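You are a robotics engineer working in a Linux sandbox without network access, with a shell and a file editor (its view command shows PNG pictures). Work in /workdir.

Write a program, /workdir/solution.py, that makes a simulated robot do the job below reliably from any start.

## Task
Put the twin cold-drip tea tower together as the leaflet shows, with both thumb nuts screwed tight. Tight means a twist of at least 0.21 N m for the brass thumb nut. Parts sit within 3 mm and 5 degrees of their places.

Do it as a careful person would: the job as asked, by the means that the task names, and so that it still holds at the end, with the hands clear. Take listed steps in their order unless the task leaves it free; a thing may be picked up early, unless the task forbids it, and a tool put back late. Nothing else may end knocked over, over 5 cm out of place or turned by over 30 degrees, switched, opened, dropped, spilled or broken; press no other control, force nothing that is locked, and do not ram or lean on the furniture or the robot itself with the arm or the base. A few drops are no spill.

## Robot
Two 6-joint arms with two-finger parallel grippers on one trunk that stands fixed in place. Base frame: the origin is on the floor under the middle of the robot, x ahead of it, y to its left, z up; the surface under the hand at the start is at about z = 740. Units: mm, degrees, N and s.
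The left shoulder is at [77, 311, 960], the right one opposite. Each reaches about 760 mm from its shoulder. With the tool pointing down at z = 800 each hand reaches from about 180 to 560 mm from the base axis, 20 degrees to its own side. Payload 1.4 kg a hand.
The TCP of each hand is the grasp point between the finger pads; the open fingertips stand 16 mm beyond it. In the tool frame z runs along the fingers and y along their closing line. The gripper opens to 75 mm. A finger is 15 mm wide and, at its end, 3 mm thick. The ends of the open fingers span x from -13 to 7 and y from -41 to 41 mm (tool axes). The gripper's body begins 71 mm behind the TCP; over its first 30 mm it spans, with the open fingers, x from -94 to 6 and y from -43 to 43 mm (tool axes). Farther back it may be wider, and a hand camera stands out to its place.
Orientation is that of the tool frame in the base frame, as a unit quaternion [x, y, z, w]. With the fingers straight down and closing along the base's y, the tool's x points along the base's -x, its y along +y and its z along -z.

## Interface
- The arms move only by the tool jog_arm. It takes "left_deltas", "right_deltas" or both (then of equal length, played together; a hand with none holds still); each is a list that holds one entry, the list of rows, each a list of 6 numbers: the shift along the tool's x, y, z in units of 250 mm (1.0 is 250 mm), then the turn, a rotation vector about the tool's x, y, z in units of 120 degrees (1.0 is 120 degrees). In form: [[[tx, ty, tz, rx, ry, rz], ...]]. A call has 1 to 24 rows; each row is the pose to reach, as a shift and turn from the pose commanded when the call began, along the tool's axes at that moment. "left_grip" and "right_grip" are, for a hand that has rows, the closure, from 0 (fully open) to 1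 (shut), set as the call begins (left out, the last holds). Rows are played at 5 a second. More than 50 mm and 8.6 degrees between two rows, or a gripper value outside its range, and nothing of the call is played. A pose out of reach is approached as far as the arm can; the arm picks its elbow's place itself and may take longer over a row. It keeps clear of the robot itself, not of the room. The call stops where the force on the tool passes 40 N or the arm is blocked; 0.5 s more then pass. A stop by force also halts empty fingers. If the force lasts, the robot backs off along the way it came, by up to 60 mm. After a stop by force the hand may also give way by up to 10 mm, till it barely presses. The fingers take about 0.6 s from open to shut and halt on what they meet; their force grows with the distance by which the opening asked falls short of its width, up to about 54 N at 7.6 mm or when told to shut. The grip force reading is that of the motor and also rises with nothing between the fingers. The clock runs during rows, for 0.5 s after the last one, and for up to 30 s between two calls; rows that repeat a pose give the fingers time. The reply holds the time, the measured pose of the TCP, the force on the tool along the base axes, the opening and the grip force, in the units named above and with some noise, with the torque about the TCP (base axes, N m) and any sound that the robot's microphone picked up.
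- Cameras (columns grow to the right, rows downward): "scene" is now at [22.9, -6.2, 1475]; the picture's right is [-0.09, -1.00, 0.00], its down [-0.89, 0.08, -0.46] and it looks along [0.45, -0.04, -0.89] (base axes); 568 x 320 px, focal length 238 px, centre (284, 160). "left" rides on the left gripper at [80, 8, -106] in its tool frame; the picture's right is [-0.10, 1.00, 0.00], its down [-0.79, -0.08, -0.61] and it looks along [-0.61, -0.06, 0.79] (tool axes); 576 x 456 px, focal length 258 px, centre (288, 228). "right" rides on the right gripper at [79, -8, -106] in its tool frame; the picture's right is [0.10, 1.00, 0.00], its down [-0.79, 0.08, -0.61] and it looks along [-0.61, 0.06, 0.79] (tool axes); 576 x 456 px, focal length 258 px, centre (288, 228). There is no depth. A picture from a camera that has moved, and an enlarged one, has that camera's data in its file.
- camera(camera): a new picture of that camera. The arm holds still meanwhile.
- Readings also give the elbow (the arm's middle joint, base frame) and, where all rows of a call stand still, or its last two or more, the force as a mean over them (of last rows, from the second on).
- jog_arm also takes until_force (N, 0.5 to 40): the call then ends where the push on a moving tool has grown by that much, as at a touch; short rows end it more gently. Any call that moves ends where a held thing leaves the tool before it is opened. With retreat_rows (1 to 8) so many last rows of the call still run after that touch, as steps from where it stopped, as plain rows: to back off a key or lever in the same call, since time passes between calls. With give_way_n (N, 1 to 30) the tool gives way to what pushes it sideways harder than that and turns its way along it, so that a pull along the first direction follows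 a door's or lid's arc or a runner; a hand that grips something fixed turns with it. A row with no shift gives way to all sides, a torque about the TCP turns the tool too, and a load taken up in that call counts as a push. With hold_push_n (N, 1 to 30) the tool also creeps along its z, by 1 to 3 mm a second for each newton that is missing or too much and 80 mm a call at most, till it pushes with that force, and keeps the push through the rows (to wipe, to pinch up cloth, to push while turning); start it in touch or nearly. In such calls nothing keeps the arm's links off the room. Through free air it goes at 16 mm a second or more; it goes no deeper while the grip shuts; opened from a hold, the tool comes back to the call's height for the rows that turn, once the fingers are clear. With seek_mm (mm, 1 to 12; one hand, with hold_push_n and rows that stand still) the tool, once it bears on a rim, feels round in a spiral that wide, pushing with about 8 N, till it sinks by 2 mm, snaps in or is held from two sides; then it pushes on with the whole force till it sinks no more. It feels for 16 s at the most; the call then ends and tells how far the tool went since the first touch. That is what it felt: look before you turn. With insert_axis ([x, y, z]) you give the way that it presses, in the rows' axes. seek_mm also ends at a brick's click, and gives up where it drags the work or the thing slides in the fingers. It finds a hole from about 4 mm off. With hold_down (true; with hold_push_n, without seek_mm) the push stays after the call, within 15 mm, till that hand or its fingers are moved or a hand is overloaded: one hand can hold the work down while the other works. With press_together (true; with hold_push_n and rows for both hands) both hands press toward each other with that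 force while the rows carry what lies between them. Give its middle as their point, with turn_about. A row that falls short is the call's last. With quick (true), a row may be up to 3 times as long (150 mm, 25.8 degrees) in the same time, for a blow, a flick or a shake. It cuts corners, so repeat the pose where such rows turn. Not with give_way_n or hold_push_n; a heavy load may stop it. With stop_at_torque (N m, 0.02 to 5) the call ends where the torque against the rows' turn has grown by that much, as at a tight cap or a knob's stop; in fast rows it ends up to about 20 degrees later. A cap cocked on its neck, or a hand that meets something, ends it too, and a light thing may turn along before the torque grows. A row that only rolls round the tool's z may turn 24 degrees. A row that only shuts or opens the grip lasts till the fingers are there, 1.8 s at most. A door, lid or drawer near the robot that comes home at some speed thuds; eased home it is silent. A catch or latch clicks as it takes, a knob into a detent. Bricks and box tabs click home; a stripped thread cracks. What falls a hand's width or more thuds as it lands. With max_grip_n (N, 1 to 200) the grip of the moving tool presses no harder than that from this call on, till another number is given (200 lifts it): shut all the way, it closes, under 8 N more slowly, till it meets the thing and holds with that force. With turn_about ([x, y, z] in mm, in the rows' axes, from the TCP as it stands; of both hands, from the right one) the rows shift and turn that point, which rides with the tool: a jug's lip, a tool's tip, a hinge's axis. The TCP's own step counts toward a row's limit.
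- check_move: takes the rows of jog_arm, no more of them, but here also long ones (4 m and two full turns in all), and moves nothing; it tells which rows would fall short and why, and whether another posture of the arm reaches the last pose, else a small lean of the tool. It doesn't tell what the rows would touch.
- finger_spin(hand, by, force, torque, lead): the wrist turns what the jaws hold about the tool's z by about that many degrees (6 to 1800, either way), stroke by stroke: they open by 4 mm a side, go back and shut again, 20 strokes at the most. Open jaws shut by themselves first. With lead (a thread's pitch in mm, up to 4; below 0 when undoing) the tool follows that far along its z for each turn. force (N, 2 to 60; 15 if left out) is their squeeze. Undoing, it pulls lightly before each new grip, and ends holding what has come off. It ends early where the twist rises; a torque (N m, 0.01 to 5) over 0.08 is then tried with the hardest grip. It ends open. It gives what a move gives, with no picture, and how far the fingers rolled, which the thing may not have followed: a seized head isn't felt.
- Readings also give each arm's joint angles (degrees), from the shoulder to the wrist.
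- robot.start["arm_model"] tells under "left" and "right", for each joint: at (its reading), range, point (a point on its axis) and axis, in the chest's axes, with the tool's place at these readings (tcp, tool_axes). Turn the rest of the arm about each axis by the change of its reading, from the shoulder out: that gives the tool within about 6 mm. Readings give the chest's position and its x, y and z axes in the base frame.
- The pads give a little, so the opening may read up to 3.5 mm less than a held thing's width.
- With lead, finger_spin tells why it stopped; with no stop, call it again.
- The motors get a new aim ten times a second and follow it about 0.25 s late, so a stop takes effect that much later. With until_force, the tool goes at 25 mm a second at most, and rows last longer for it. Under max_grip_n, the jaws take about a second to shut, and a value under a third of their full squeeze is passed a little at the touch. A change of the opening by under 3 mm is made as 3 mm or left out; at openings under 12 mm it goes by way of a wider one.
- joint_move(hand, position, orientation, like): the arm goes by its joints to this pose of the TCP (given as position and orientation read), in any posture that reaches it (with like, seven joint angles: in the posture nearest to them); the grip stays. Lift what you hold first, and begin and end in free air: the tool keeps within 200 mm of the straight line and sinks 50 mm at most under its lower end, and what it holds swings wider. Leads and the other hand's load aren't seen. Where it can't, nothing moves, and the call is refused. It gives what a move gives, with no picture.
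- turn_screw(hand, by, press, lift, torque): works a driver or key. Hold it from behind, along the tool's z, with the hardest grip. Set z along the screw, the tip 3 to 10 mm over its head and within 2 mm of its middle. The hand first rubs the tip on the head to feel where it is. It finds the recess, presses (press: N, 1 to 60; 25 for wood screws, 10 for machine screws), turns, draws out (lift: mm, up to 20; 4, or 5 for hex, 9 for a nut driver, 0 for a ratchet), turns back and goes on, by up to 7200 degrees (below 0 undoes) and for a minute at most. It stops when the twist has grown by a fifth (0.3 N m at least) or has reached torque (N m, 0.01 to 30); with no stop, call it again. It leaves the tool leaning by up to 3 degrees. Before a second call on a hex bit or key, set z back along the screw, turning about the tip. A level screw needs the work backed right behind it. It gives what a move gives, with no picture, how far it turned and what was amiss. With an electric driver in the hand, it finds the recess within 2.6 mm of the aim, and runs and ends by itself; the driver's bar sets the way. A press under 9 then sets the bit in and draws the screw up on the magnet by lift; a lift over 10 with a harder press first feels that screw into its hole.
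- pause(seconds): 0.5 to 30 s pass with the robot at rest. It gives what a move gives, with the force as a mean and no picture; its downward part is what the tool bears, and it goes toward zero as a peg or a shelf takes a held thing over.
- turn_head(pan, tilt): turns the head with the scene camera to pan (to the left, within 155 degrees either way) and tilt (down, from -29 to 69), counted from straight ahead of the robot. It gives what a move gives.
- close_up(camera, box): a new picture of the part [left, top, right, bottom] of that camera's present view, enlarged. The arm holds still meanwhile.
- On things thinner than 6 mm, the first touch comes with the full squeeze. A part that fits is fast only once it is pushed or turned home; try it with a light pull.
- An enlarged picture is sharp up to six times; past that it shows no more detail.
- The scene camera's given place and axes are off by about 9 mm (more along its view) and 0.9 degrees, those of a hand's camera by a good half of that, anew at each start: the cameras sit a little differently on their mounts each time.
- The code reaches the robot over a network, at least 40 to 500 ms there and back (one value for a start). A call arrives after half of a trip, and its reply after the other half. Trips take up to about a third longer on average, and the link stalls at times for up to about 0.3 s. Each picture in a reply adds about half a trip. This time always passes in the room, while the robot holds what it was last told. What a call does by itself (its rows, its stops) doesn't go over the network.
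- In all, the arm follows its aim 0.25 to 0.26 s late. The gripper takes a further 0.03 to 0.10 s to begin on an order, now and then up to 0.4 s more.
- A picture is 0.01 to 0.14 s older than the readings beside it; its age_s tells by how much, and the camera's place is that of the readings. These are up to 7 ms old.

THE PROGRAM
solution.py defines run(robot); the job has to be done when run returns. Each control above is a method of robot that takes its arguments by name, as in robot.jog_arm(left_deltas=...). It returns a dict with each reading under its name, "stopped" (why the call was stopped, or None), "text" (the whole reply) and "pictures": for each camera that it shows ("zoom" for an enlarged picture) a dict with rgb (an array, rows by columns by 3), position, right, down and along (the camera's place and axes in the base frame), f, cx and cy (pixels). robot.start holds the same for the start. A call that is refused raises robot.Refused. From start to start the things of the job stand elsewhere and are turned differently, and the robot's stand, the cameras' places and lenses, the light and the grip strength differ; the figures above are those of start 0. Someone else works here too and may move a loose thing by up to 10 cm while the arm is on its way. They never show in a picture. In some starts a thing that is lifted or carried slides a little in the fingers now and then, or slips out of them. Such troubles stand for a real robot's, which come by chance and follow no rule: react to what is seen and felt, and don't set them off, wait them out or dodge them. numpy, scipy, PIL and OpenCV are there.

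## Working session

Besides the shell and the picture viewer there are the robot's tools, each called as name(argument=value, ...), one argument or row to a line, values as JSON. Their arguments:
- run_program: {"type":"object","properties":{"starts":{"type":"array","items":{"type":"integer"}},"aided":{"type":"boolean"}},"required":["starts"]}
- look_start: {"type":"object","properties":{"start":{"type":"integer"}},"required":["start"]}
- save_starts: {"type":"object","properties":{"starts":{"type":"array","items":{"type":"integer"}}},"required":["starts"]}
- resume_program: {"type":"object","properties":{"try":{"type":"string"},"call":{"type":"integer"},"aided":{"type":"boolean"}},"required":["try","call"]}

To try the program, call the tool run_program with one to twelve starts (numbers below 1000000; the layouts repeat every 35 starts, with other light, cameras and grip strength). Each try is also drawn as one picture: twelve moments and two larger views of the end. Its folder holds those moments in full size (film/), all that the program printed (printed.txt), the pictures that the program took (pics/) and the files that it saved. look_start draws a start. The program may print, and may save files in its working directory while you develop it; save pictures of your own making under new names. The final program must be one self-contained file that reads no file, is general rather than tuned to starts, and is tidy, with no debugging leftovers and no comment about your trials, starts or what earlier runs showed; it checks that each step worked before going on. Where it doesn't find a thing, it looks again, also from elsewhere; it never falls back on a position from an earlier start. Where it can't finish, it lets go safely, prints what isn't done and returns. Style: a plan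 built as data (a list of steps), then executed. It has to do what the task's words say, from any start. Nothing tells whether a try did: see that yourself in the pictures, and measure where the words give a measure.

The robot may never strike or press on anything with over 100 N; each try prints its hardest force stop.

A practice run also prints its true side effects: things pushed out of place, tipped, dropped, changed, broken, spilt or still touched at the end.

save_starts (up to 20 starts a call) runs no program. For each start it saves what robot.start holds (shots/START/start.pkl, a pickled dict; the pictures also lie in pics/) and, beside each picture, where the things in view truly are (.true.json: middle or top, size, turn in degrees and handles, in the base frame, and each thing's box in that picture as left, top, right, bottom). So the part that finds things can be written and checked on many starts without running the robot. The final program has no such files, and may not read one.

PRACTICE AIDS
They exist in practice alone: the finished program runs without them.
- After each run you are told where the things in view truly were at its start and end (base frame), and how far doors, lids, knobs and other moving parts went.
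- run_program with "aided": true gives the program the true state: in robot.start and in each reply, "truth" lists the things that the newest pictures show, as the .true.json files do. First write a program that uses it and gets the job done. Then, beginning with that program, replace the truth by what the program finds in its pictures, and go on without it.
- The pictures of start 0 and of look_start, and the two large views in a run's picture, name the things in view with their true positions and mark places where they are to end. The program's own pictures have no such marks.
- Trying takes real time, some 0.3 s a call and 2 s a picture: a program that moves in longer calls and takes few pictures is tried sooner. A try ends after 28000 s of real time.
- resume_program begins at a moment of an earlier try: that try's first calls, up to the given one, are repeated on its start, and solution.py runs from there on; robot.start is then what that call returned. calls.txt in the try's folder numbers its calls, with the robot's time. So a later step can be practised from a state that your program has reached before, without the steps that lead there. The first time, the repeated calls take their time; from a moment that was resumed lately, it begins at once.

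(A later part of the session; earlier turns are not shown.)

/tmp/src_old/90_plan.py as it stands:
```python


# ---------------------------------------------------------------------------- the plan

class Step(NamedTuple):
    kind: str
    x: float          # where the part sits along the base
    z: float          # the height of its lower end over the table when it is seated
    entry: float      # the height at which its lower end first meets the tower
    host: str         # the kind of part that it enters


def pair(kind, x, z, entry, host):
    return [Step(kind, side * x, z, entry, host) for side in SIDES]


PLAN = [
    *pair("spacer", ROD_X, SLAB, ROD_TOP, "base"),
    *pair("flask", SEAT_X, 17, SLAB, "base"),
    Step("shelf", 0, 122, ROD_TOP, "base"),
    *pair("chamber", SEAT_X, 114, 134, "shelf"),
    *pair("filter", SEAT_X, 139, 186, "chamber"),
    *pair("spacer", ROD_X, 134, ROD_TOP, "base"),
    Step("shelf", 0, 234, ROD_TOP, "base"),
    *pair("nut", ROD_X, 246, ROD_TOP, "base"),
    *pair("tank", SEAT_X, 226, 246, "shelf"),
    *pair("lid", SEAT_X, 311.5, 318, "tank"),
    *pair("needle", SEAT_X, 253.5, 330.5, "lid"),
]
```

```bash
cd /workdir; cat src/70_grasps.py src/90_plan.py dev/harness.py
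```

```text
# ---------------------------------------------------------------------------- choosing grasps

class Hold(NamedTuple):
    height: float     # of the grasp point on the part
    width: float      # of the part there
    depth: float      # how far beyond the TCP the grasp point lies on the fingers


class Manner(NamedTuple):
    """How a kind of part is handled."""
    holds: tuple      # best first
    lift: float       # how far the part is raised straight up from where it rests
    play: float       # how far off its lower end may be as it enters


MANNERS = {
    "spacer": Manner((Hold(86, 24, 0), Hold(72, 24, 0), Hold(76, 24, 10)), 50, 1.2),
    "flask": Manner((Hold(40, 58, 3), Hold(75, 42, 6)), 40, 0.9),
    "shelf": Manner((Hold(9, 56, 6), Hold(14, 56, 6)), 40, 0.7),
    "chamber": Manner((Hold(60, 46, 0), Hold(46, 46, 0)), 45, 1.5),
    "filter": Manner((Hold(61, 13, 5), Hold(60, 13, 13)), 40, 0.8),
    "nut": Manner((Hold(13.5, 30, 6), Hold(11, 30, 9)), 40, 0.6),
    "tank": Manner((Hold(76, 56, 0), Hold(58, 56, 0)), 45, 1.5),
    "lid": Manner((Hold(18.5, 57, 6),), 40, 0.9),
    "needle": Manner((Hold(90.5, 18, 6), Hold(87, 18, 12)), 95, 1.0),
}
SHELF_HOLDS = (-121, -60, -30, 0, 30, 50, 65, 80)
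REVERSIBLE = ("spacer", "nut", "shelf")
HOVER, STANDOFF = 5.0, 70.0


class Grasp(NamedTuple):
    merit: float
    ease: float
    hand: Hand
    hold: Hold
    source: np.ndarray    # the part's pose where it is taken
    pick: np.ndarray      # the tool's pose on the part there, in the part's frame
    back: np.ndarray      # the direction from which the hand comes
    target: np.ndarray    # the part's pose where it is left
    place: np.ndarray     # the tool's pose on the part there


def opening_for(hold):
    return min(FULL_WIDTH, hold.width + 20)


def leaning(hold, pitch):
    """The tool's pose on a part with the fingers closing across it, leaning by the pitch."""
    return shift(0, 0, hold.height) @ spin(1, np.pi - pitch * DEG) @ shift(0, 0, -hold.depth)


@functools.cache
def tool_poses(hand, kind, hold):
    """Rows of tool poses on a part, which differ within a row by a symmetry of the part, and the merit of each row."""
    flat = kind == "shelf"
    xs, pitches = np.array(list(itertools.product(SHELF_HOLDS if flat else [0], range(-40, 65, 4) if flat else range(-170, 190, 10)))).T
    rows, skin = moved(leaning(hold, pitches), np.outer(xs, (1, 0, 0))), hand.body.skin(15)
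    merits = -2 * MANNERS[kind].holds.index(hold) - 3 * (pitches < 0) - np.abs(pitches - 35) / 30 - 0.12 * np.abs(xs)
    free = clearance(apply(rows, skin), np.zeros(len(skin)), [Thing(SHAPES[kind], np.eye(4))], 30) > 6
    return spin(2, np.arange(0, 360, 180 if flat else 15) * DEG) @ rows[free, None], merits[free]


def ease(rig, hand, tools, stops, obstacles):
    """How comfortably the hand works around each tool pose; not above zero where it cannot.

    A stop is an offset from the poses, the opening there, and the least room that it needs."""
    score, stances = np.full(len(tools), 12.0), [hand.angles_for(moved(tools, offset)) for offset, _, _ in stops]
    for q in stances:
        score = np.minimum(score, leeway(q) - 2)
    for q, (_, opening, least) in zip(stances, stops):
        alive = np.flatnonzero(score > 0)
        room = rig.room(hand, q[alive], opening, obstacles, enough=14) - least
        score[alive] = np.minimum(score[alive], room if least > 0 else np.where(room > 0, 12, room))
    return score


def ease_of_leaving(rig, hand, tools, opening, obstacles):
    """Ease of the free hand's way to or from the tool poses, along its fingers or from above, and that way."""
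    ways = np.array([-tools[:, :3, 2], 0 * tools[:, :3, 2] + UP])
    scores = np.array([ease(rig, hand, tools, [(share * STANDOFF * way + 4 * UP, opening, 2) for share in (0.25, 0.6, 1)], obstacles)
                       for way in ways]) - [[0], [0.5]]
    return scores.max(0), ways[scores.argmax(0), np.arange(len(tools))]


def ease_of_visit(rig, hand, tools, rise, width, opening, obstacles):
    """Ease of taking or leaving a part at the tool poses and of carrying it over the rise, and the free hand's way."""
    stops = [(0 * UP, opening, -1), (7 * UP, opening, 2)] + [(z * UP, width, 2) for z in np.linspace(rise, 0, int(rise / 35) + 1, False)]
    score, ways = ease(rig, hand, tools, stops, obstacles), np.zeros((len(tools), 3))
    alive = np.flatnonzero(score > 0)
    if len(alive):
        leaving, ways[alive] = ease_of_leaving(rig, hand, tools[alive], opening, obstacles)
        score[alive] = np.minimum(score[alive], leaving)
    return score, ways


class Site:
    """A pose at which a part is taken or left, with the ease of every hand's every hold there."""

    def __init__(self, rig, part, T, rise, taking=True, partners=()):
        """With partners, only the rows of tool poses that serve at one of those sites are tried."""
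        self.kind, self.T, self.eases, self.ways = part.kind, T, {}, {}
        around = [thing for thing in rig.things if thing is not part]
        for key in itertools.product(rig.hands, MANNERS[part.kind].holds):
            hand, hold = key
            tools = T @ tool_poses(hand, part.kind, hold)[0]
            tried = np.abs(tools[..., 2, 1]) < 0.26
            if partners:
                tried &= np.max([partner.eases[key].max(1) for partner in partners], 0)[:, None] > 0
            self.eases[key], self.ways[key] = np.zeros(tried.shape), np.zeros(tried.shape + (3,))
            if tried.any():
                opening = opening_for(hold) if taking else hold.width + 12
                self.eases[key][tried], self.ways[key][tried] = ease_of_visit(rig, hand, tools[tried], rise, hold.width, opening, around)


def best_grasp(rig, source, target):
    """The best way to take a part at one site and leave it at another, or None. A rig that has had to retry varies its choice."""
    found = []
    for (hand, hold), picks in source.eases.items():
        places, (holds, merits) = target.eases[hand, hold], tool_poses(hand, source.kind, hold)
        worst = np.minimum(picks[:, :, None], places[:, None])
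        if worst.max() > 0:
            starts, ends = hand.angles_for(source.T @ holds)[:, :, None], hand.angles_for(target.T @ holds)[:, None]
            pairs = 2 * worst + 0.3 * (picks[:, :, None] + places[:, None]) + merits[:, None, None]
            pairs -= np.abs(starts - ends).max(-1) + 1.5 * np.abs(ends[..., 4] - np.pi / 2)
            pairs += rig.variety * rig.random.normal(size=(len(pairs), 1, pairs.shape[2]))
            row, i, j = np.unravel_index(np.where(worst > 0, pairs, -np.inf).argmax(), pairs.shape)
            found.append(Grasp(pairs[row, i, j], worst[row, i, j], hand, hold, source.T, holds[row, i],
                               source.ways[hand, hold][row, i], target.T, holds[row, j]))
    return max(found, key=lambda grasp: grasp.merit, default=None)


def frames_of(part):
    """The poses by which a resting part may be reckoned: either end up if both are alike, and with y level if it lies."""
    frames = [part.T]
    if part.kind in REVERSIBLE:
        frames.append(part.T @ moved(spin(1, np.pi), 2 * part.shape.centre()))
        frames = [T for T in frames if T[2, 2] > -0.5]
    return [T if part.kind == "shelf" or standing(T) else T @ spin(2, np.arctan2(T[2, 1], T[2, 0])) for T in frames]


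def free_places(rig, part, lying=False):
    """Poses in which a part can be left on bare table, the roomiest and handiest first."""
    poses = [T for T in resting_poses(part.kind, lying)[::5 if part.kind == "shelf" or lying else 1] if (abs(T[2, 2]) < 0.3) == lying]
    spots = np.array(list(itertools.product(range(270, 600, 25), range(-475, 500, 25), [0])), float)
    poses = moved(np.array(poses)[:, None], spots).reshape(-1, 4, 4)
    poses[:, 2, 3] -= apply(poses, np.vstack(part.shape.corners))[..., 2].min(1) - TABLE
    skin = apply(poses, part.shape.skin(20))
    room = np.minimum(rig.bare(skin).min(1) + 12, clearance(skin, np.zeros(skin.shape[1]), [t for t in rig.things if t is not part], 70))
    merits = room - 0.15 * np.hypot(poses[:, 0, 3] - 390, np.abs(poses[:, 1, 3]) - 170)
    return poses[[k for k in np.argsort(-merits) if room[k] > 18]]


def plan_transfer(rig, parts, seat, rise):
    """One of the parts and a grasp that takes it to the seat, or else to a handier place on the table."""
    sites = [(part, Site(rig, part, T, MANNERS[part.kind].lift)) for part in parts for T in frames_of(part)]
    options = [(part, best_grasp(rig, site, Site(rig, part, seat, rise, False, [site]))) for part, site in sites]
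    options, detours = [(grasp.merit, grasp.ease, part, grasp) for part, grasp in options if grasp], []
    for part, site in sorted(sites, key=lambda entry: -sum(np.maximum(e, 0).sum() for e in entry[1].eases.values())):
        if any(option[1] > 2.5 for option in options):
            break
        goal, places = Site(rig, part, seat, rise, False), free_places(rig, part, part.kind == "needle")
        axes = places[:, :3, 0] * places[:, :1, 0] if part.kind == "shelf" else places[:, :3, 2]
        for T in places[distinct(np.c_[places[:, :3, 3], 350 * axes], 110, 45)]:
            halt = Site(rig, part, T, MANNERS[part.kind].lift, True, [site, goal])
            legs = best_grasp(rig, site, halt), best_grasp(rig, halt, goal)
            if all(legs):
                options.append((min(leg.merit for leg in legs) - 6, min(leg.ease for leg in legs), part, legs[0]))
                if options[-1][1] > 6 or len(options) > 8:
                    break
            elif legs[0] and legs[0].ease > 2 and np.linalg.norm(T[:3, 3] - site.T[:3, 3]) > 60:
                detours.append((legs[0].merit - 0.1 * np.hypot(T[0, 3] - 400, T[1, 3]), legs[0].ease, part, legs[0]))
    if not options + detours:
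        raise Trouble("no hand can take the part to its place")
    return max(options or detours, key=lambda option: option[0])[2:]


def plan_stroke(rig, nut, opening):
    """The hand and the tool poses of the longest clockwise stroke around a nut, and the way to its first pose."""
    around, found = [thing for thing in rig.things if thing is not nut], []
    for hand, pitch in itertools.product(rig.hands, range(30, 100, 10)):
        tools = rig.base.T @ nut.seat @ spin(2, np.arange(0, -360, -5) * DEG) @ leaning(MANNERS["nut"].holds[0], pitch)
        eases, q = ease(rig, hand, tools, [(0 * UP, opening, 0), (8 * UP, opening, 2)], around), hand.angles_for(tools)
        good = (eases > 3) & (np.abs(q - np.roll(q, 1, 0)).max(1) < 11 * DEG)
        if good.any():
            leaving, ways = ease_of_leaving(rig, hand, moved(tools, 6 * UP), opening, around)
            onward = (np.arange(len(tools))[:, None] + np.arange(23)) % len(tools)
            runs = np.cumprod(good[onward], 1) * (leaving > 1)[:, None]
            merits = (runs * (1 + 0.02 * eases[onward])).sum(1) - abs(pitch - 50) / 12 + rig.variety * rig.random.normal()
            first = merits.argmax()
            found.append((merits[first], hand, tools[onward[first][runs[first] > 0]], ways[first]))
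    found = [entry for entry in found if len(entry[2]) > 6]
    if not found:
        raise Trouble("no hand can turn the nut")
    return max(found, key=lambda entry: entry[0])[1:]


# ---------------------------------------------------------------------------- the plan

class Step(NamedTuple):
    action: Callable
    kind: str = "table"
    x: float = 0.0        # where the part sits along the base
    z: float = 0.0        # the height of its lower end over the table when the step is done
    entry: float = 0.0    # the height at which its lower end first meets the tower
    host: str = "base"    # the kind of part that takes it

    def __str__(self):
        return f"{self.action.__name__.replace('_', ' ')}: {self.kind}" + f" at {self.x:.0f} mm along, {self.z:.0f} mm up" * bool(self.z)


def pair(action, kind, x, *rest):
    return [Step(action, kind, side * x, *rest) for side in SIDES]


PLAN = [
    Step(survey),
    *pair(fit_part, "spacer", ROD_X, SLAB, ROD_TOP),
    *pair(fit_part, "flask", SEAT_X, 17, SLAB),
    Step(fit_part, "shelf", 0, 122, ROD_TOP),
    *pair(fit_part, "chamber", SEAT_X, 114, 134, "shelf"),
    *pair(fit_part, "filter", SEAT_X, 139, 186, "chamber"),
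    *pair(fit_part, "spacer", ROD_X, 134, ROD_TOP),
    Step(fit_part, "shelf", 0, 234, ROD_TOP),
    *pair(fit_part, "nut", ROD_X, 253.5, ROD_TOP),
    *pair(screw_tight, "nut", ROD_X, 246),
    *pair(fit_part, "tank", SEAT_X, 226, 246, "shelf"),
    *pair(fit_part, "lid", SEAT_X, 311, 318, "tank"),
    *pair(fit_part, "needle", SEAT_X, 253, 330, "lid"),
]
ATTEMPTS = 8


def free_hands(rig, step):
    """Leaves what a hand still holds in a safe place."""
    for hand in rig.hands:
        part = hand.held
        if part:
            hand.held = None
            rig.set_opening(hand, 0)
            if hand.width < EMPTY:
                part.T = moved(part.T, (TABLE + 20 - part.centre()[2]) * UP)
                forget(rig, part)
                continue
            hand.held, hand.bias = part, np.zeros(6)
            if entered(part, seat_of(rig, step), step):
                let_go(rig, hand)
            else:
                set_aside(rig, hand)


def carry_out(rig, step):
    """Does a step. After a mishap it frees the hands, takes stock and tries again in a somewhat different way."""
    for attempt in range(ATTEMPTS):
        rig.variety = min(1.5 * attempt, 5)
        try:
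            if attempt and step.action is not survey:
                free_hands(rig, step)
                take_stock(rig, [(step.kind, place_of(rig, step))] * (step.action is fit_part))
            step.action(rig, step)
            return True
        except Trouble as trouble:
            print(f"{step}: {trouble}")
    return False


def run(robot):
    rig = Rig(robot)
    undone = list(itertools.dropwhile(functools.partial(carry_out, rig), PLAN))
    try:
        if undone:
            free_hands(rig, undone[0])
        for hand in rig.hands:
            rig.travel(hand, PARKED)
    except Trouble as trouble:
        print(f"The hands could not be cleared: {trouble}")
    print("Not done: " + "; ".join(map(str, undone)) if undone else "The tower is built and both nuts are tight.")
import pickle,time,os,builtins,sys,traceback,glob,resource
sys.path[:0]=['/workdir/dev','/workdir']
import viz
np.set_printoptions(precision=2,suppress=True,linewidth=200)
_f=open('out.txt','w');T0=time.time();cv2.setNumThreads(1)
def print(*a): builtins.print(*a,file=_f,flush=True)
class Spy:
    def __init__(s,robot): s.r=robot;s.start=robot.start;s.Refused=robot.Refused;s.log=[('start',{},s.strip(robot.start))];s.n=0;s.t=robot.start.get('t',0);s.seen=[];s.tf=open('truth.txt','w');s.truths(robot.start);s.last=robot.start
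    def strip(s,r):
        d=dict(r); d['pictures']={k:{a:b for a,b in v.items() if a!='rgb'} for k,v in r.get('pictures',{}).items()}; return d
    def truths(s,r):
        for t in r.get('truth') or []:
            if not any(o['name']==t['name'] and np.linalg.norm(np.subtract(o['centre'],t['centre']))<1.5 for o in s.seen):
                s.seen.append(t);builtins.print('#%d'%s.n,t['name'],t['centre'],t.get('yaw'),t.get('tilt'),file=s.tf,flush=True)
    def __getattr__(s,name):
        def f(**kw):
            s.n+=1;r=getattr(s.r,name)(**kw);s.log.append((name,{k:np.float32(v) if k.endswith('deltas') else v for k,v in kw.items()},s.strip(r)));s.t=r.get('t',s.t);s.truths(r)
            if 'left_moment' in r: s.last=r
            if r.get('stopped'): print('   STOP',s.n,name,r['stopped'])
            extra=r.get('text','');extra=extra[extra.find('head pan'):].split('\n')[1:] if name=='jog_arm' else []
            if extra: print('   TEXT',s.n,extra)
            return r
        return f
    def save(s): pickle.dump(s.log,open('log.pkl','wb'))
    def stamp(s): return '[#%d t%.0f real%.0f cpu%.0f %dMB]'%(s.n,s.t,time.time()-T0,time.process_time(),resource.getrusage(resource.RUSAGE_SELF).ru_maxrss/1024)
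HAND_STATE='q bias aim drift width in_step trunk offsets flex eye_error grip'.split()
RIG_STATE='head_lens head_error toppled misses caddy_load'.split()
def checkpoint(rig,tag,**extra):
    spy=rig.robot;idx=lambda t:rig.things.index(t) if t in rig.things else None
    st=dict(start=spy.start,t=spy.t,n=spy.n,base=idx(rig.base),extra=extra,bare=rig.bare and dict(corner=rig.bare.corner,distances=np.minimum(rig.bare.distances,255).astype(np.uint8)),**{k:getattr(rig,k) for k in RIG_STATE},
        things=[{k:v for k,v in t.__dict__.items() if k!='shape'} for t in rig.things],hands=[dict({k:getattr(h,k) for k in HAND_STATE},held=idx(h.held)) for h in rig.hands])
    pickle.dump(st,open('ck_%04d.pkl'%spy.n,'wb'));print('CK',tag,spy.stamp())
def restore(spy,path):
    st=pickle.load(open(path,'rb'));spy.start=st['start'];spy.n=st['n'];rig=Rig(spy)
    for k in RIG_STATE:
        if k in st: setattr(rig,k,st[k])
    if st.get('bare'): rig.bare=BareTable.__new__(BareTable);rig.bare.__dict__.update(st['bare']);rig.bare.distances=np.float32(rig.bare.distances)
    for d in st['things']:
        t=Thing(SHAPES[d['kind']],d['T'],d['kind']);t.__dict__.update(d);rig.things.append(t)
    rig.base=rig.things[st['base']]
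    for h,d in zip(rig.hands,st['hands']): h.__dict__.update(d);h.held=None if d['held'] is None else rig.things[d['held']]
    return rig,st['extra']
SPY=[None]
def begin(robot):
    spy=SPY[0]=Spy(robot)
    if robot.start.get('t',0.5)==0 and robot.start.get('pictures'): return Rig(spy),{}
    return restore(spy,open('/workdir/dev/resume.txt').read().strip())
def fmt(a):
    if isinstance(a,np.ndarray) and a.shape==(6,): a=a/[1,1,1,DEG,DEG,DEG]
    if isinstance(a,(list,tuple,np.ndarray)) and len(a) and not isinstance(a[0],str): return str(np.round(np.array(a,float),2).tolist()).replace(', ',' ').replace('.0 ',' ').replace('.0]',']')
    return '%.2f'%a if isinstance(a,float) else str(a)
def NOTE(*a): print('  #%d'%SPY[0].n,*map(fmt,a))
def FORCE(h): return SPY[0].last[h.name+'_contact_force']
def MOMENT(h): return SPY[0].last[h.name+'_moment']
def packed(rig,v,eye,things): return dict(jpg=cv2.imencode('.jpg',v.rgb[:,:,::-1],[1,97,cv2.IMWRITE_JPEG_SAMPLING_FACTOR,cv2.IMWRITE_JPEG_SAMPLING_FACTOR_444])[1],f=v.f,centre=v.centre,blockers=v.blockers,hand=v.hand and v.hand.name,eye=eye,things=things,given=v.given,turn=v.turn,stances=[v.stances[h] for h in rig.hands])
def KEEP_VIEW(rig,v,name):
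    os.makedirs('v',exist_ok=True);n='v/%04d_%s'%(SPY[0].n,name)
    pickle.dump([packed(rig,v,rig.eye(v.hand)@v.turn,[(t.kind,t.T,False) for t in rig.things])],open(n+'.pkl','wb'))
    I=np.ascontiguousarray((255*(v.rgb/255.)**.8).astype(np.uint8));cam=rig.eye(v.hand)@v.turn
    for t in rig.things:
        P=v.outline(cam,t.shape,t.T,np.zeros((0,FACES,4)),7)[0]
        for p in v.project(apply(inverse(cam)@t.T,P)): cv2.circle(I,(int(p[0]*16),int(p[1]*16)),12,(255,0,255),-1,cv2.LINE_AA,4)
    cv2.imwrite(n+'.jpg',I[:,:,::-1])
def TRACE(fit,name):
    if fit is None: return
    views=list(dict.fromkeys(s.view for s in fit.tried))
    NOTE(name,' | '.join(' '.join('%s:%.2f/%d'%(s.kind[:2],s.quality,s.count) for s in fit.tried if s.view is v) for v in views))
    os.makedirs('v',exist_ok=True)
    pickle.dump([packed(fit.rig,v,fit.pose(fit.camera(v)),[(t.kind,fit.pose(fit.place(t,v)) if t in fit.anchors else t.T,t in fit.anchors) for t in fit.rig.things]) for v in views],open('v/%04d_%s.pkl'%(SPY[0].n,name),'wb'))
    viz.sheet([viz.overlay(fit,[s for s in fit.tried if s.view is v],1) for v in views[(name=='calibration'):]],'v/%04d_%s.jpg'%(SPY[0].n,name),1800)
_spot=Fit.spot
def spot(self,view,thing,**k):
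    s=_spot(self,view,thing,**k);s.kind=thing.kind;self.__dict__.setdefault('tried',[]).append(s);return s
Fit.spot=spot
_st=Fit.spot_tower
def spot_tower(self,view,*a,**k):
    s=_st(self,view,*a,**k);s.kind='TW';self.__dict__.setdefault('tried',[]).append(s);return s
Fit.spot_tower=spot_tower
_gather=gather
def gather(rig,view,*a,**k):
    _gather(rig,view,*a,**k);KEEP_VIEW(rig,view,'search' if view.hand else 'map')
def run(robot):
    rig,extra=begin(robot);spy=rig.robot
    try:
        for k in range(extra.get('step',0),LAST):
            print('STEP',k,PLAN[k])
            if not carry_out(rig,PLAN[k]):
                print('GAVE UP');free_hands(rig,PLAN[k]);break
            checkpoint(rig,'done %d'%k,step=k+1)
        else: print('FINISHED')
        for h in rig.hands: rig.travel(h,PARKED)
        KEEP_VIEW(rig,rig.look(None,tower_corners(rig),10),'end')
    except Exception: print(traceback.format_exc())
    finally: spy.save();print('END',spy.stamp())
LAST=len(PLAN)
```

```bash
cd /workdir; cat src/80_skills.py
```

```text
# ---------------------------------------------------------------------------- taking and leaving parts

LIGHT_GRIP, FULL_GRIP = 12, 200


def confirm(rig, hand, part):
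    """Measures a resting part from close by, and forgets it if it is not there."""
    points = part.centre() + 1.25 * (part.corners() - part.centre())
    fit, sightings = locate(rig, [rig.look(eye, points, 20 if eye else 8) for eye in (hand, None)], part, (3, 12))
    TRACE(fit, "confirm")
    if not fit or not sightings[0].used:
        forget(rig, part)
        raise Trouble(f"the {part.kind} is not where it was")
    fit.polish()
    NOTE("confirmed", twist_of(inverse(part.T) @ fit.pose(fit.anchor(part))))
    fit.commit()


def squared(grip, kind):
    """A grip as the flat fingers leave it: the part's axis lies midway between them."""
    axis = grip[:3, 2] * (1, 0, 1)
    turn = turn_onto(grip[:3, 1], np.array([0, np.sign(grip[1, 1]), 0])) if kind == "shelf" else turn_onto(grip[:3, 2], axis)
    grip = pose(turn) @ grip
    return moved(grip, (0, -grip[1, 3], 0))


def take(rig, part, grasp):
    """Goes to a part, measures it, and shuts the fingers on it."""
    hand, opening, part.T = grasp.hand, opening_for(grasp.hold), grasp.source
    NOTE("grasp", hand.name, grasp.merit, grasp.ease, part.T[:3, 3], grasp.hold, float(np.degrees(np.arctan2(np.hypot(*grasp.pick[:2, 2]), -grasp.pick[2, 2]))), grasp.pick[:3, 3], grasp.target[:3, 3])
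    rig.travel(rig.other(hand), PARKED)
    rig.travel(hand, hand.angles_for(moved(part.T @ grasp.pick, STANDOFF * grasp.back + 4 * UP)), opening)
    confirm(rig, hand, part)
    if np.linalg.norm(part.T[:3, 3] - grasp.source[:3, 3]) > 10:
        raise Trouble(f"the {part.kind} has moved")
    T = part.T @ grasp.pick
    rig.glide(hand, moved(T, 35 * grasp.back + 3 * UP), 15)
    rig.settle(hand, moved(T, 22 * grasp.back + 2 * UP), grasp.back, 1.3)
    rig.glide(hand, T, 5)
    NOTE("at grasp", twist_of(inverse(T) @ hand.tool()))
    rig.set_opening(hand, 0, max_grip_n=FULL_GRIP)
    NOTE("shut", twist_of(inverse(T) @ hand.tool()), hand.width)
    if not grasp.hold.width - 5 < hand.width < grasp.hold.width + 3:
        rig.set_opening(hand, opening)
        rig.glide(hand, moved(T, STANDOFF * grasp.back + 4 * UP))
        forget(rig, part)
        raise Trouble(f"the fingers missed the {part.kind}")
    part.T = part.T @ grasp.pick @ inverse(grasp.place)
    hand.held, hand.grip, hand.bias = part, squared(inverse(hand.tool()) @ part.T, part.kind), hand.aim - hand.q


def raise_hand(rig, hand, height):
    rig.glide(hand, moved(hand.wanted(), height * UP), 8)


def check_grip(rig, hand, around=np.zeros((0, 3))):
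    """Looks at the held part and at points around it. Gives the fit that tells how it lies in the fingers, and the views."""
    views = [rig.look(eye, np.vstack([hand.held.corners(), around]), 14 if eye else 8) for eye in (hand, None)]
    fit, _ = locate(rig, views, hand.held, (2, 7, 16))
    if not fit:
        KEEP_VIEW(rig, views[0], "lost")
        raise Trouble(f"the {hand.held.kind} cannot be made out between the fingers")
    return fit, views


def back_off(rig, hand, without=None):
    """Draws the free hand back the way that has most room."""
    around = [thing for thing in rig.things if thing is not without]
    eases, ways = ease_of_leaving(rig, hand, hand.tool()[None], hand.width, around)
    hand.bias = np.zeros(6)
    rig.glide(hand, moved(hand.tool(), (STANDOFF if eases[0] > -3 else 30) * ways[0] + 4 * UP), 9)


def let_go(rig, hand):
    """Takes the strain off a part that rests, opens the fingers and draws the hand back."""
    part, hand.held = hand.held, None
    rig.play(hand, np.array([hand.q, hand.q]))
    rig.set_opening(hand, min(FULL_WIDTH, hand.width + 14))
    back_off(rig, hand, part)


def put_down(rig, hand, T):
    """Carries the held part to a pose on the table and leaves it there."""
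    part = hand.held
    rig.travel(hand, hand.angles_for(moved(T, 35 * UP) @ inverse(hand.grip)))
    check_grip(rig, hand)[0].commit()
    rig.settle(hand, moved(T, 9 * UP) @ inverse(hand.grip), UP, 1.5, apply(hand.grip, key_points(part.kind)))
    rig.glide(hand, moved(T, -4 * UP) @ inverse(hand.grip), 2)
    part.T = pose(T[:3, :3], (*part.T[:2, 3], T[2, 3]))
    NOTE("put down", twist_of(inverse(T) @ hand.tool() @ hand.grip))
    let_go(rig, hand)


def set_aside(rig, hand):
    """Puts the held part down wherever its grip allows, upright if it can be."""
    part = hand.held
    around, sides = [thing for thing in rig.things if thing is not part], spin(2, np.arange(0, 360, 15) * DEG)
    for lying in [False] * (part.kind != "needle") + [True] * (part.kind != "shelf"):
        places = (free_places(rig, part, lying)[:600:3, None] @ (sides[::12] if part.kind == "shelf" else sides)).reshape(-1, 4, 4)
        places = places[np.abs((places @ inverse(hand.grip))[:, 2, 1]) < 0.15]
        places = places[np.sort(rig.random.permutation(len(places))[:1200])]
        eases = ease_of_visit(rig, hand, places @ inverse(hand.grip), 40, hand.width, hand.width + 14, around)[0]
        if len(places) and eases.max() > 0:
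            if lying:
                rig.toppled.add(part.kind)
            return put_down(rig, hand, places[np.minimum(eases, 8).argmax()])
    raise Trouble(f"there is no place to put the {part.kind} down")


# ---------------------------------------------------------------------------- seating parts

def place_of(rig, step):
    return rig.base.T @ shift(step.x, 0, step.z)


def built(rig, kind, step):
    """The part of a kind on the tower that is nearest to a step's place."""
    return min((t for t in rig.tower() if t.kind == kind), key=lambda t: np.linalg.norm(t.seat[:3, 3] - (step.x, 0, step.z)))


def seat_of(rig, step):
    """Where the step's part has to enter, given where the part that takes it has come to be."""
    host, mouth = built(rig, step.host, step), np.array([step.x, 0, step.entry])
    off = apply(host.T @ inverse(host.seat), mouth) - apply(rig.base.T, mouth)
    return moved(place_of(rig, step), off * (1, 1, 0))


def key_points(kind):
    """The points of a part that have to be in line as it enters."""
    if kind == "shelf":
        return np.array([(-ROD_X, 0, 0), (ROD_X, 0, 0), (0, 60, 0)])
    return np.array([(0, 0, 0), (0, 0, 50)])


def offsets(part, seat):
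    """How far to the side of a seat a part is, and how far above it its highest entering point."""
    points = apply(inverse(seat) @ part.T, key_points(part.kind)[:2 if part.kind == "shelf" else 1])
    return np.hypot(np.abs(points[:, 0]) - ROD_X * (part.kind == "shelf"), points[:, 1]).max(), points[:, 2].max()


def entered(part, seat, step):
    aside, height = offsets(part, seat)
    return aside < 7 and height < step.entry - step.z - 2.5


def sight(rig, hand, step):
    """Measures the held part against the tower. Gives the step from true poses to the arm's own reckoning."""
    part, host = hand.held, built(rig, step.host, step)
    mouth = np.array([step.x, 0, min(step.entry - 20, part.T[2, 3] - TABLE)])
    fit, views = check_grip(rig, hand, apply(rig.base.T, mouth + 45 * np.vstack([np.eye(3), -np.eye(3)])))
    tower = [fit.spot_tower(view, {host} - {rig.base}, least=0.4) for view in views]
    for view in views * (host is not rig.base):
        fit.spot(view, host, least=0.4)
    fit.polish()
    TRACE(fit, "sight")
    if not any(s.used for s in tower) and max(s.count for s in tower) > 150:
        raise Trouble("the tower is not where it was")
    NOTE("doubt", [fit.doubt(fit.place(part, views[0]), p, fit.anchor(host)) for p in key_points(part.kind)], "grip change", twist_of(fit.pose(fit.anchor(part)) @ inverse(hand.grip)))
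    fit.commit()
    return hand.tool() @ inverse(fit.pose(fit.tool(hand, views[0])))


def line_up(rig, hand, step):
    """Brings the held part to hover right over its seat, and gives that seat in the arm's own reckoning."""
    points, play = key_points(step.kind), MANNERS[step.kind].play
    seat = sight(rig, hand, step) @ seat_of(rig, step)
    for _ in range(3):
        hover = moved(seat, (step.entry - step.z + HOVER) * UP)
        rig.settle(hand, hover @ inverse(hand.grip), UP, 0.8 * play, apply(hand.grip, points))
        seat = sight(rig, hand, step) @ seat_of(rig, step)
        aside, height = offsets(hand.held, seat)
        NOTE("hover", aside, height - (step.entry - step.z), twist_of(inverse(seat) @ hand.held.T))
        if aside < 1.3 * play and angle_between(hand.held.T[:3, 2], UP) < 2.5 * DEG:
            break
    return seat


def rub(rig, hand, T, radius, force=2.5):
    """Presses down at a pose and circles about it, wider and then narrower again."""
    rows = np.arange(24)
    reach = radius * np.interp(rows, (3, 9, 16, 20), (0, 1, 1, 0))
    q = hand.angles_for(moved(T, np.c_[reach * np.cos(rows), reach * np.sin(rows), 0 * rows]))
    rig.play(hand, q + hand.bias + hand.strain(q, -force * UP) * np.interp(rows, (-1, 3, 19, 22), (0, 1, 1, 0))[:, None])


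def lower(rig, hand, seat, goal, enough, pace):
    """Lowers the held part toward a height over its seat, rubbing it about where it hangs. True once it is low enough."""
    rig.glide(hand, moved(seat, goal * UP) @ inverse(hand.grip), pace)
    for radius in (2.5, 4.5, 0):
        aside, height = offsets(hand.held, seat)
        NOTE("lower", goal, enough, "height", height, twist_of(inverse(seat) @ hand.held.T), FORCE(hand))
        if height < enough or not radius:
            return height < enough and aside < 9
        rub(rig, hand, moved(seat, max(goal, height - 6) * UP) @ inverse(hand.grip), radius)


def enter(rig, hand, step):
    """Lines the held part up and gets its lower end into or onto what takes it. Gives the arm's reckoning there."""
    depth = step.entry - step.z
    for _ in range(5):
        lower(rig, hand, line_up(rig, hand, step), max(depth - 7, -3), depth - 2.5, 2)
        reckoning = sight(rig, hand, step)
        seat = reckoning @ seat_of(rig, step)
        NOTE("entered?", offsets(hand.held, seat), depth)
        if entered(hand.held, seat, step):
            return reckoning
        rig.glide(hand, moved(seat, (depth + HOVER + 6) * UP) @ inverse(hand.grip), 5)
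    raise Trouble(f"the {step.kind} does not enter")


def bring_home(rig, hand, step, reckoning):
    """Carries the entered part down to its seat, and pushes it toward the middle of its place."""
    for _ in range(4):
        place = reckoning @ place_of(rig, step)
        aside, height = offsets(hand.held, place)
        NOTE("home?", aside, height)
        if height > 2.5:
            for goal in [*np.arange(height - 15, 8, -50), -3]:
                if not lower(rig, hand, place, goal, goal + 9 if goal > 0 else 4, 6 if goal > 0 else 4):
                    break
        elif aside > 2:
            goal = hand.angles_for(moved(hand.tool(), (place[:3, 3] - hand.held.T[:3, 3]) * (1, 1, 0) - 0.5 * UP))
            rig.play(hand, np.array([goal + share * LAG * np.tanh((goal - hand.q) / (0.1 * DEG)) for share in (0, 0.4, 0.7, 0.7)]))
        else:
            return
        reckoning = sight(rig, hand, step)
        if not entered(hand.held, reckoning @ seat_of(rig, step), step) and step.entry - step.z > 8:
            raise Trouble(f"the {step.kind} has come out again")


def check_seat(rig, views, part, step):
    """Whether a part sits in its place, by the views and if need be by another look. If so, it now belongs to the tower."""
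    for look in range(3):
        if look or len(views) < 2:
            views = views + look_closely(rig, part.centre(), 60 + np.ptp(part.corners()[:, :2], axis=0).max() / 4, False)
        part.seat = shift(step.x, 0, step.z)
        fit, _ = locate(rig, views, part, (3, 10), True)
        TRACE(fit, "seated")
        if fit:
            fit.polish()
            fit.commit()
            aside, height = offsets(part, place_of(rig, step))
            NOTE("seated", aside, height, twist_of(inverse(place_of(rig, step)) @ part.T))
            if aside < 3.6 and height < (5 if part.kind == "nut" else 2.5) and angle_between(part.T[:3, 2], UP) < 3.5 * DEG:
                part.seat = part.seat @ spin(2, heading(part.T) - heading(rig.base.T))
                return True
        part.seat = None
    if not fit:
        forget(rig, part)
    return False


def surroundings(part):
    return np.vstack([part.corners(), part.T[:3, 3] + 45 * np.vstack([np.eye(3), -np.eye(3)])])


def fit_part(rig, step):
    """Fetches a part of the step's kind and seats it. One that is already at the seat comes first."""
    parts = [thing for thing in rig.loose() if thing.kind == step.kind]
    for part in parts:
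        off = apply(inverse(place_of(rig, step)), part.centre())
        if np.hypot(*off[:2]) < 30 and off[2] > 0:
            if check_seat(rig, [rig.look(None, surroundings(part))], part, step):
                return
            parts = [part] * (part in rig.things)
    if not parts:
        raise Trouble(f"no {step.kind} is to be found")
    for _ in range(4):
        seat = seat_of(rig, step)
        part, grasp = plan_transfer(rig, parts, seat, step.entry - step.z + HOVER + 13)
        hand, parts = grasp.hand, [part]
        take(rig, part, grasp)
        if entered(part, seat, step):
            reckoning = sight(rig, hand, step)
            break
        raise_hand(rig, hand, MANNERS[step.kind].lift)
        if grasp.target is seat:
            if not follow_tower(rig, rig.look(None, tower_corners(rig), 30)):
                raise Trouble("the tower is not where it was")
            rig.travel(hand, hand.angles_for(moved(seat_of(rig, step), (step.entry - step.z + HOVER + 12) * UP) @ inverse(hand.grip)))
            reckoning = enter(rig, hand, step)
            break
        put_down(rig, hand, grasp.target)
    else:
        raise Trouble(f"the {step.kind} cannot be held so that it goes into place")
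    bring_home(rig, hand, step, reckoning)
    let_go(rig, hand)
    part.T = seat_of(rig, step)
    if not check_seat(rig, [rig.look(eye, surroundings(part)) for eye in (hand, None)], part, step):
        raise Trouble(f"the {step.kind} is not seated")


# ---------------------------------------------------------------------------- screwing the nuts

THREAD, NUT_OPENING = 1.25, 48.0
TIGHT = 0.3           # N m; the 0.21 that is asked for, and a margin for the arm's reckoning


def gauge(rig, hand, nut):
    """The nut's height over its seat, and the step from true poses to the arm's own reckoning."""
    view = rig.look(hand, surroundings(nut))
    fit, _ = locate(rig, [view], nut, (3, 12), True)
    TRACE(fit, "gauge")
    if not fit:
        raise Trouble("the nut is not to be seen on its rod")
    fit.polish()
    fit.commit()
    return offsets(nut, rig.base.T @ nut.seat)[1], hand.tool() @ inverse(fit.pose(fit.tool(hand, view)))


def stroke(rig, hand, tools, height, grip, press=0.0, **options):
    """Grips the nut, turns it through the tool poses, lets go and comes back. True if the twist stopped the turn."""
    turned = np.array([twist_of(T @ inverse(tools[0]))[5] for T in tools])
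    q = hand.angles_for(moved(tools, np.outer(np.maximum(height + THREAD * turned / (2 * np.pi), 0), UP)))
    pressing = hand.strain(q, -press * UP) * np.clip(np.minimum(np.arange(len(q)), np.arange(len(q))[::-1]) / 2, 0, 1)[:, None]
    stopped = False
    try:
        rig.set_opening(hand, 0, max_grip_n=grip)
        if not 25 < hand.width < 33:
            raise Trouble("the fingers missed the nut")
        rig.play(hand, q + pressing, **options)
    except Blocked as stop:
        if "stop_at_torque" not in options:
            raise
        stopped = "torque" in str(stop)
    finally:
        NOTE("stroke", grip, stopped, MOMENT(hand), FORCE(hand), hand.width, float(np.degrees(twist_of(hand.tool() @ inverse(tools[0]))[5])))
        rig.set_opening(hand, NUT_OPENING)
    back = q[np.abs(q - hand.q).max(1).argmin()::-1]
    rig.play(hand, np.vstack([back[::max(1, int(5.2 * DEG / abs(turned[1])))], q[:1]]))
    return stopped


def screw_tight(rig, step):
    """Runs a nut down its rod with a light grip, then twists it with the full grip till it resists twice in a row."""
    nut = built(rig, "nut", step)
    nut.seat = shift(step.x, 0, step.z)
    hand, tools, way = plan_stroke(rig, nut, NUT_OPENING)
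    NOTE("stroke plan", hand.name, 5 * (len(tools) - 1), float(np.degrees(np.arccos(-tools[0][2, 2]))))
    rig.travel(rig.other(hand), PARKED)
    rig.travel(hand, hand.angles_for(moved(tools[0], STANDOFF * way + 10 * UP)), NUT_OPENING)
    height, reckoning = gauge(rig, hand, nut)
    rig.glide(hand, reckoning @ moved(tools[0], height * UP), 6)
    fall, idle = THREAD * 5 * (len(tools) - 1) / 360, 0
    for _ in range(40):
        before, (height, reckoning) = height, gauge(rig, hand, nut)
        idle = idle + 1 if before - height < 0.5 * fall else 0
        NOTE("nut height", height, idle)
        if idle > 5:
            raise Trouble("the nut does not go down its thread")
        last = height < 1 or height < 2 and idle > 1
        for count in range(int((max(height, 0) + 0.3) / fall) + 1 if last else int(np.clip((height - 0.6) / fall, 1, 3))):
            stroke(rig, hand, reckoning @ tools, height - count * fall, LIGHT_GRIP, min(idle, 3.0) + 0.5 * bool(idle))
        if last:
            break
    stops = []
    slow = rig.base.T @ nut.seat @ spin(2, -np.arange(24) * 1.25 * DEG) @ inverse(rig.base.T @ nut.seat) @ tools[0]
    while stops[-2:] != [True, True] and len(stops) < 14:
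        stops.append(stroke(rig, hand, reckoning @ slow, 0, FULL_GRIP, stop_at_torque=TIGHT))
    height, _ = gauge(rig, hand, nut)
    NOTE("nut end", height, str(stops))
    back_off(rig, hand, nut)
    if stops[-2:] != [True, True] or height > 1.5:
        raise Trouble("the nut is not tight")
```

```bash
cd /workdir; cat dev/brief.sh; cat runs/027_start37/out.txt | cut -c1-260 | sed -n 1,140p
```

```text
for d in "$@"; do echo "== $d"; grep -vE '^  #' $d/out.txt | grep -v '^STEP' | awk '/^CK/{l=$0;next}{if(l)print l;l="";print}' | cut -c1-200; done
STEP 0 survey: table
  #13 found leaflet [638.5 -8.34 872.5] 0.00 2.37
  #13 found base [366.29 -38.74 872] 0.00 1.52
  #59 calibration ba:0.83/423 | ba:0.83/422 | ba:0.90/420 | ba:0.84/327 | ba:0.81/373 | ba:0.79/435 | ba:0.86/376 | ba:0.78/438 | ba:0.77/403 | ba:0.85/348 | ba:0.76/412 | ba:0.79/367 | ba:0.83/387 | ba:0.87/392 | ba:0.76/401 | ba:0.78/496 | ba:0.81/384 | ba:0
  #65 tower 2 0.85 421 [-0.02 0.11 0 0 0 0.04]
  #65 found leaflet [637.73 1.62 872.5] 0.00 2.23
  #65 found caddy [439.62 308.17 780] 0.00 1.53
  #65 found rack [404.43 -340.46 754] 0.00 2.01
  #65 found shelf [275.42 310.08 758.8] 0.82 1.89
  #65 found tank [491.87 -232.83 784.96] 1.06 1.50
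  #65 found tank [407.9 -226.26 786.2] 0.52 1.44
  #65 found chamber [412.59 -590.37 774.42] 0.18 1.56
  #65 found chamber [530.03 -345.95 774.28] 0.43 1.54
  #65 found lid [200.8 -465.91 749.51] 0.09 2.00
  #65 found filter [299.91 -469.38 773.31] 0.98 1.60
  #65 found filter [196.91 -213.51 773.28] 0.19 1.34
  #65 found flask [297.24 -340.88 779.52] 0.63 1.69
  #65 found flask [271.66 -237.68 779.56] 1.69 1.61
  #65 searching {'shelf': 1, 'lid': 1} [720 -20 760]
  #67 searching {'shelf': 1, 'lid': 1} [270 -20 760]
  #69 searching {'shelf': 1, 'lid': 1} [500 -290 760]
  #72 searching {'shelf': 1, 'lid': 1} [500 -20 760]
  #74 searching {'shelf': 1, 'lid': 1} [270 -290 760]
  #76 found lid [186.01 -338.78 749.49] 0.11 1.22
  #76 searching {'shelf': 1} [500 250 760]
  #80 searching {'shelf': 1} [720 250 760]
  #82 found shelf [821.54 291.71 756.37] 1.29 0.99
CK done 0 [#83 t202 real220 cpu37 655MB]
STEP 1 fit part: spacer at -112 mm along, 22 mm up
  #83 grasp left 13.92 5.10 [415.29 273.41 748] [86 24 0] 60.00 [0 0 86] [426.13 64.71 762]
  #86    locate spacer 3 [0.95 0.81] [111 60]
  #86    locate spacer 12 [0.92 0.85] [111 60]
  #86 confirm sp:0.95/111 | sp:0.81/60
  #86 confirmed [0.17 -0.18 0.06 0.06 0.23 -0]
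  #91 at grasp [0.52 -1.88 -0.16 0.02 -0.11 0.19]
  #92 shut [0.83 -1.47 -0.26 0.06 -0.1 0.03] 23.00
  #94 tower 2 0.87 333 [-0.27 0.63 0 0 0 0.16]
  #97    locate spacer 2 [0.94 0.95] [102 46]
  #97    locate spacer 7 [0.96 0.96] [102 46]
  #97 sight sp:0.94/101 TW:0.00/8 | sp:0.96/46 TW:0.95/69
  #97 doubt [1.07 1.05] grip change [-1.47 -0.29 -0.15 -0.21 -0.14 0.37]
  #102    locate spacer 2 [0.94 0.96] [102 49]
  #102    locate spacer 7 [0.94 0.96] [102 49]
  #102 sight sp:0.94/101 TW:0.00/7 | sp:0.96/49 TW:0.95/63
  #102 doubt [1.07 1.06] grip change [-0.28 -0.32 -0 -0.03 -0.09 0.06]
  #102 hover 1.24 5.76 [0.26 -1.21 247.76 0.02 -0.04 -0.06]
  #103 lower 235.00 239.50 height 235.11 [0.44 -0.47 235.11 0.01 -0.04 -0.06] [2.1 -0.2 0.4]
  #105    locate spacer 2 [0.95 0.97] [101 51]
  #105    locate spacer 7 [0.95 0.97] [102 51]
  #105 sight sp:0.95/101 TW:0.00/4 | sp:0.97/51 TW:0.96/59
  #105 doubt [1.06 1.04] grip change [0.07 -0.15 -0.01 -0 -0.07 0.01]
  #105 entered? [0.64 235.07] 242.00
  #105 home? 0.64 235.07
  #106 lower 220.07 229.07 height 220.87 [0.2 -0.21 220.87 0.37 -0.09 0.01] [0.6 -0.8 1]
  #107 lower 170.07 179.07 height 176.08 [2.1 0.66 176.08 1.19 0.06 -0.19] [5.8 -1.9 2.9]
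  #108 lower 120.07 129.07 height 127.32 [1.75 1.98 127.32 1.46 0.1 -0.09] [0.8 -0.9 0.1]
  #109 lower 70.07 79.07 height 76.06 [-0.34 1.89 76.06 1.23 0.13 0.18] [-0.6 0.2 1.5]
  #110 lower 20.07 29.07 height 27.64 [1.65 3.33 27.64 1.61 0.28 -0.03] [0.5 0.3 1.6]
  #111 lower -3 4 height 3.53 [1.32 2.74 3.53 0.99 0.11 0.12] [0.1 -0.3 0.7]
  #113    locate spacer 2 [0.91 0.98] [102 27]
  #113    locate spacer 7 [0.91 0.98] [102 27]
  #113 sight sp:0.91/101 TW:0.73/91 | sp:0.97/27 TW:0.63/140
  #113 doubt [0.41 0.49] grip change [0.08 0.04 -0.02 0.13 0.84 -0.22]
  #113 home? 1.00 1.76
  #118    locate spacer 3 [0.87 0.95] [157 116]
  #118    locate spacer 10 [0.89 0.95] [150 116]
  #118 seated TW:0.68/90 sp:0.87/157 | TW:0.73/217 sp:0.95/116
  #118 seated 0.85 0.34 [0.45 -0.72 0.34 -0.3 -0.16 -0]
CK done 1 [#118 t263 real312 cpu49 655MB]
STEP 2 fit part: spacer at 112 mm along, 22 mm up
  #118 grasp left 13.76 5.10 [425.72 214.32 748] [86 24 0] 60.00 [0 0 86] [297.11 -118.16 762]
  #121    locate spacer 3 [0.89 0] [150 0]
  #121    locate spacer 12 [0.89 0] [151 0]
  #121 confirm sp:0.89/150 | sp:0.00/0
  #121 confirmed [-0.26 -0.9 0.07 0.25 -0.01 -0]
  #125 at grasp [-0.47 0.95 1.41 0.22 0.08 -0.23]
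  #126 shut [-1.5 0.61 1.78 0.06 0.08 -0.26] 23.00
  #128 tower 2 0.87 352 [0.23 -0.37 0 0 0 -0.1]
  #131    locate spacer 2 [0.9 0.93] [104 33]
  #131    locate spacer 7 [0.92 0.96] [104 33]
  #131 sight sp:0.90/104 TW:0.00/8 | sp:0.92/33 TW:0.81/148
  #131 doubt [1.16 1.14] grip change [-1.6 0.12 0.62 -0.29 -1.25 0.49]
  #137    locate spacer 2 [0.91 0.97] [104 34]
  #137    locate spacer 7 [0.91 0.97] [104 34]
  #137 sight sp:0.90/104 TW:0.00/8 | sp:0.96/34 TW:0.81/139
  #137 doubt [1.14 1.13] grip change [-0.24 -0.1 0.21 -0.01 0.32 0.01]
  #137 hover 2.39 3.98 [0.27 -2.37 245.98 -0.68 0.08 0.06]
  #140    locate spacer 2 [0.9 0.97] [104 33]
  #140    locate spacer 7 [0.9 0.97] [104 33]
  #140 sight sp:0.90/103 TW:0.00/8 | sp:0.97/33 TW:0.81/145
  #140 doubt [1.14 1.13] grip change [-0.04 -0.22 0.08 -0 0.19 -0]
  #140 hover 1.47 4.95 [-0.19 -1.46 246.95 -0.19 0.07 0.07]
  #141 lower 235.00 239.50 height 235.66 [-0.29 0.66 235.66 0.33 -0.11 0.21] [0.5 -3 0.1]
  #143    locate spacer 2 [0.91 0.96] [104 33]
  #143    locate spacer 7 [0.91 0.96] [104 33]
  #143 sight sp:0.90/104 TW:0.00/6 | sp:0.95/33 TW:0.82/140
  #143 doubt [1.13 1.11] grip change [-0.18 -0.09 0.28 0.01 0.07 -0.02]
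  #143 entered? [0.68 235.55] 242.00
  #143 home? 0.68 235.55
  #144 lower 220.55 229.55 height 221.63 [-0.18 0.7 221.63 0.18 -0.04 0.32] [0.6 -2 0.4]
  #145 lower 170.55 179.55 height 178.52 [-0.2 1.22 178.52 1.03 -0.38 0.32] [0.1 0.6 0.8]
  #146 lower 120.55 129.55 height 126.95 [-0.11 1.52 126.95 0.99 -0.37 0.37] [0.6 -1.9 0.7]
  #147 lower 70.55 79.55 height 78.32 [0.97 1.73 78.32 1.09 -0.46 0.28] [0.6 0.9 1.4]
  #148 lower 20.55 29.55 height 27.57 [0.56 2.51 27.57 0.96 -0.27 0.38] [-1.5 1.4 1.4]
  #149 lower -3 4 height 3.83 [3.26 1.65 3.83 0.88 -0.32 -0.01] [-0.7 1.6 1.7]
  #151    locate spacer 2 [0.89 0] [103 9]
  #151    locate spacer 7 [0.89 0] [103 11]
  #151 sight sp:0.89/103 TW:0.84/56 | sp:0.00/9 TW:0.83/118
  #151 doubt [0.84 0.75] grip change [0.65 -0.01 0.32 0.04 0.2 -0.07]
  #151 home? 0.54 1.18
  #156    locate spacer 3 [0.87 0.96] [160 68]
  #156    locate spacer 10 [0.87 0.95] [150 68]
  #156 seated TW:0.91/55 sp:0.87/160 | TW:0.93/175 sp:0.96/68
  #156 seated 1.05 0.65 [-0.13 -1.04 0.65 -0.4 0.02 0]
CK done 2 [#156 t325 real393 cpu58 655MB]
STEP 3 fit part: flask at -45 mm along, 17 mm up
  #156 grasp right 27.61 12.00 [270.8 -236.9 740.08] [75 42 6] 40.00 [-1 -3.73 79.6] [387.31 10.3 757]
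  #162    locate flask 3 [0.77 0.8] [196 128]
  #162    locate flask 12 [0.77 0.81] [196 128]
  #162 confirm fl:0.77/196 | fl:0.80/128
  #162 confirmed [2.68 -0.73 -0.13 -0.75 -1.3 0.01]
  #165 at grasp [-1.24 1.92 1.13 -0.37 -0.14 -0.14]
  #166 shut [-2.17 0.26 1.15 0.12 -0.2 -0.09] 45.60
fit part: flask at -45 mm along, 17 mm up: the fingers missed the flask
  #176 tower 2 0.85 463 [0.18 0.34 0 0 0 0.04]
  #176 gone shelf [821.54 291.71 756.37] 0.44 72
  #176 found shelf [280.26 636.32 756.38] 10.59 1.01
  #176 found flask [271.19 -237.74 779.5] 0.10 1.62
  #176 grasp right 29.02 11.50 [271.15 -237.8 740] [75 42 6] 50.00 [-1.19 -4.44 78.86] [387.31 10.3 757]
  #180    locate flask 3 [0.93 0.88] [172 108]
  #180    locate flask 12 [0.93 0.88] [172 108]
  #180 confirm fl:0.93/172 | fl:0.88/108
  #180 confirmed [0.37 0.35 0.11 -0.05 0.02 -0]
  #184 at grasp [0.43 0.49 0.42 -0.22 -0.03 -0.04]
  #185 shut [-0.03 -1.33 0.64 0.09 -0.04 -0.29] 45.10
fit part: flask at -45 mm along, 17 mm up: the fingers missed the flask
  #195 tower 2 0.85 463 [0.21 0.37 0 0 0 0.05]
  #195 searching {'flask': 1} [271.57 -237.36 779.61]
  #198 searching {'flask': 1} [387.31 10.3 796.5]
  #202 searching {'flask': 1} [720 -20 760]
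```

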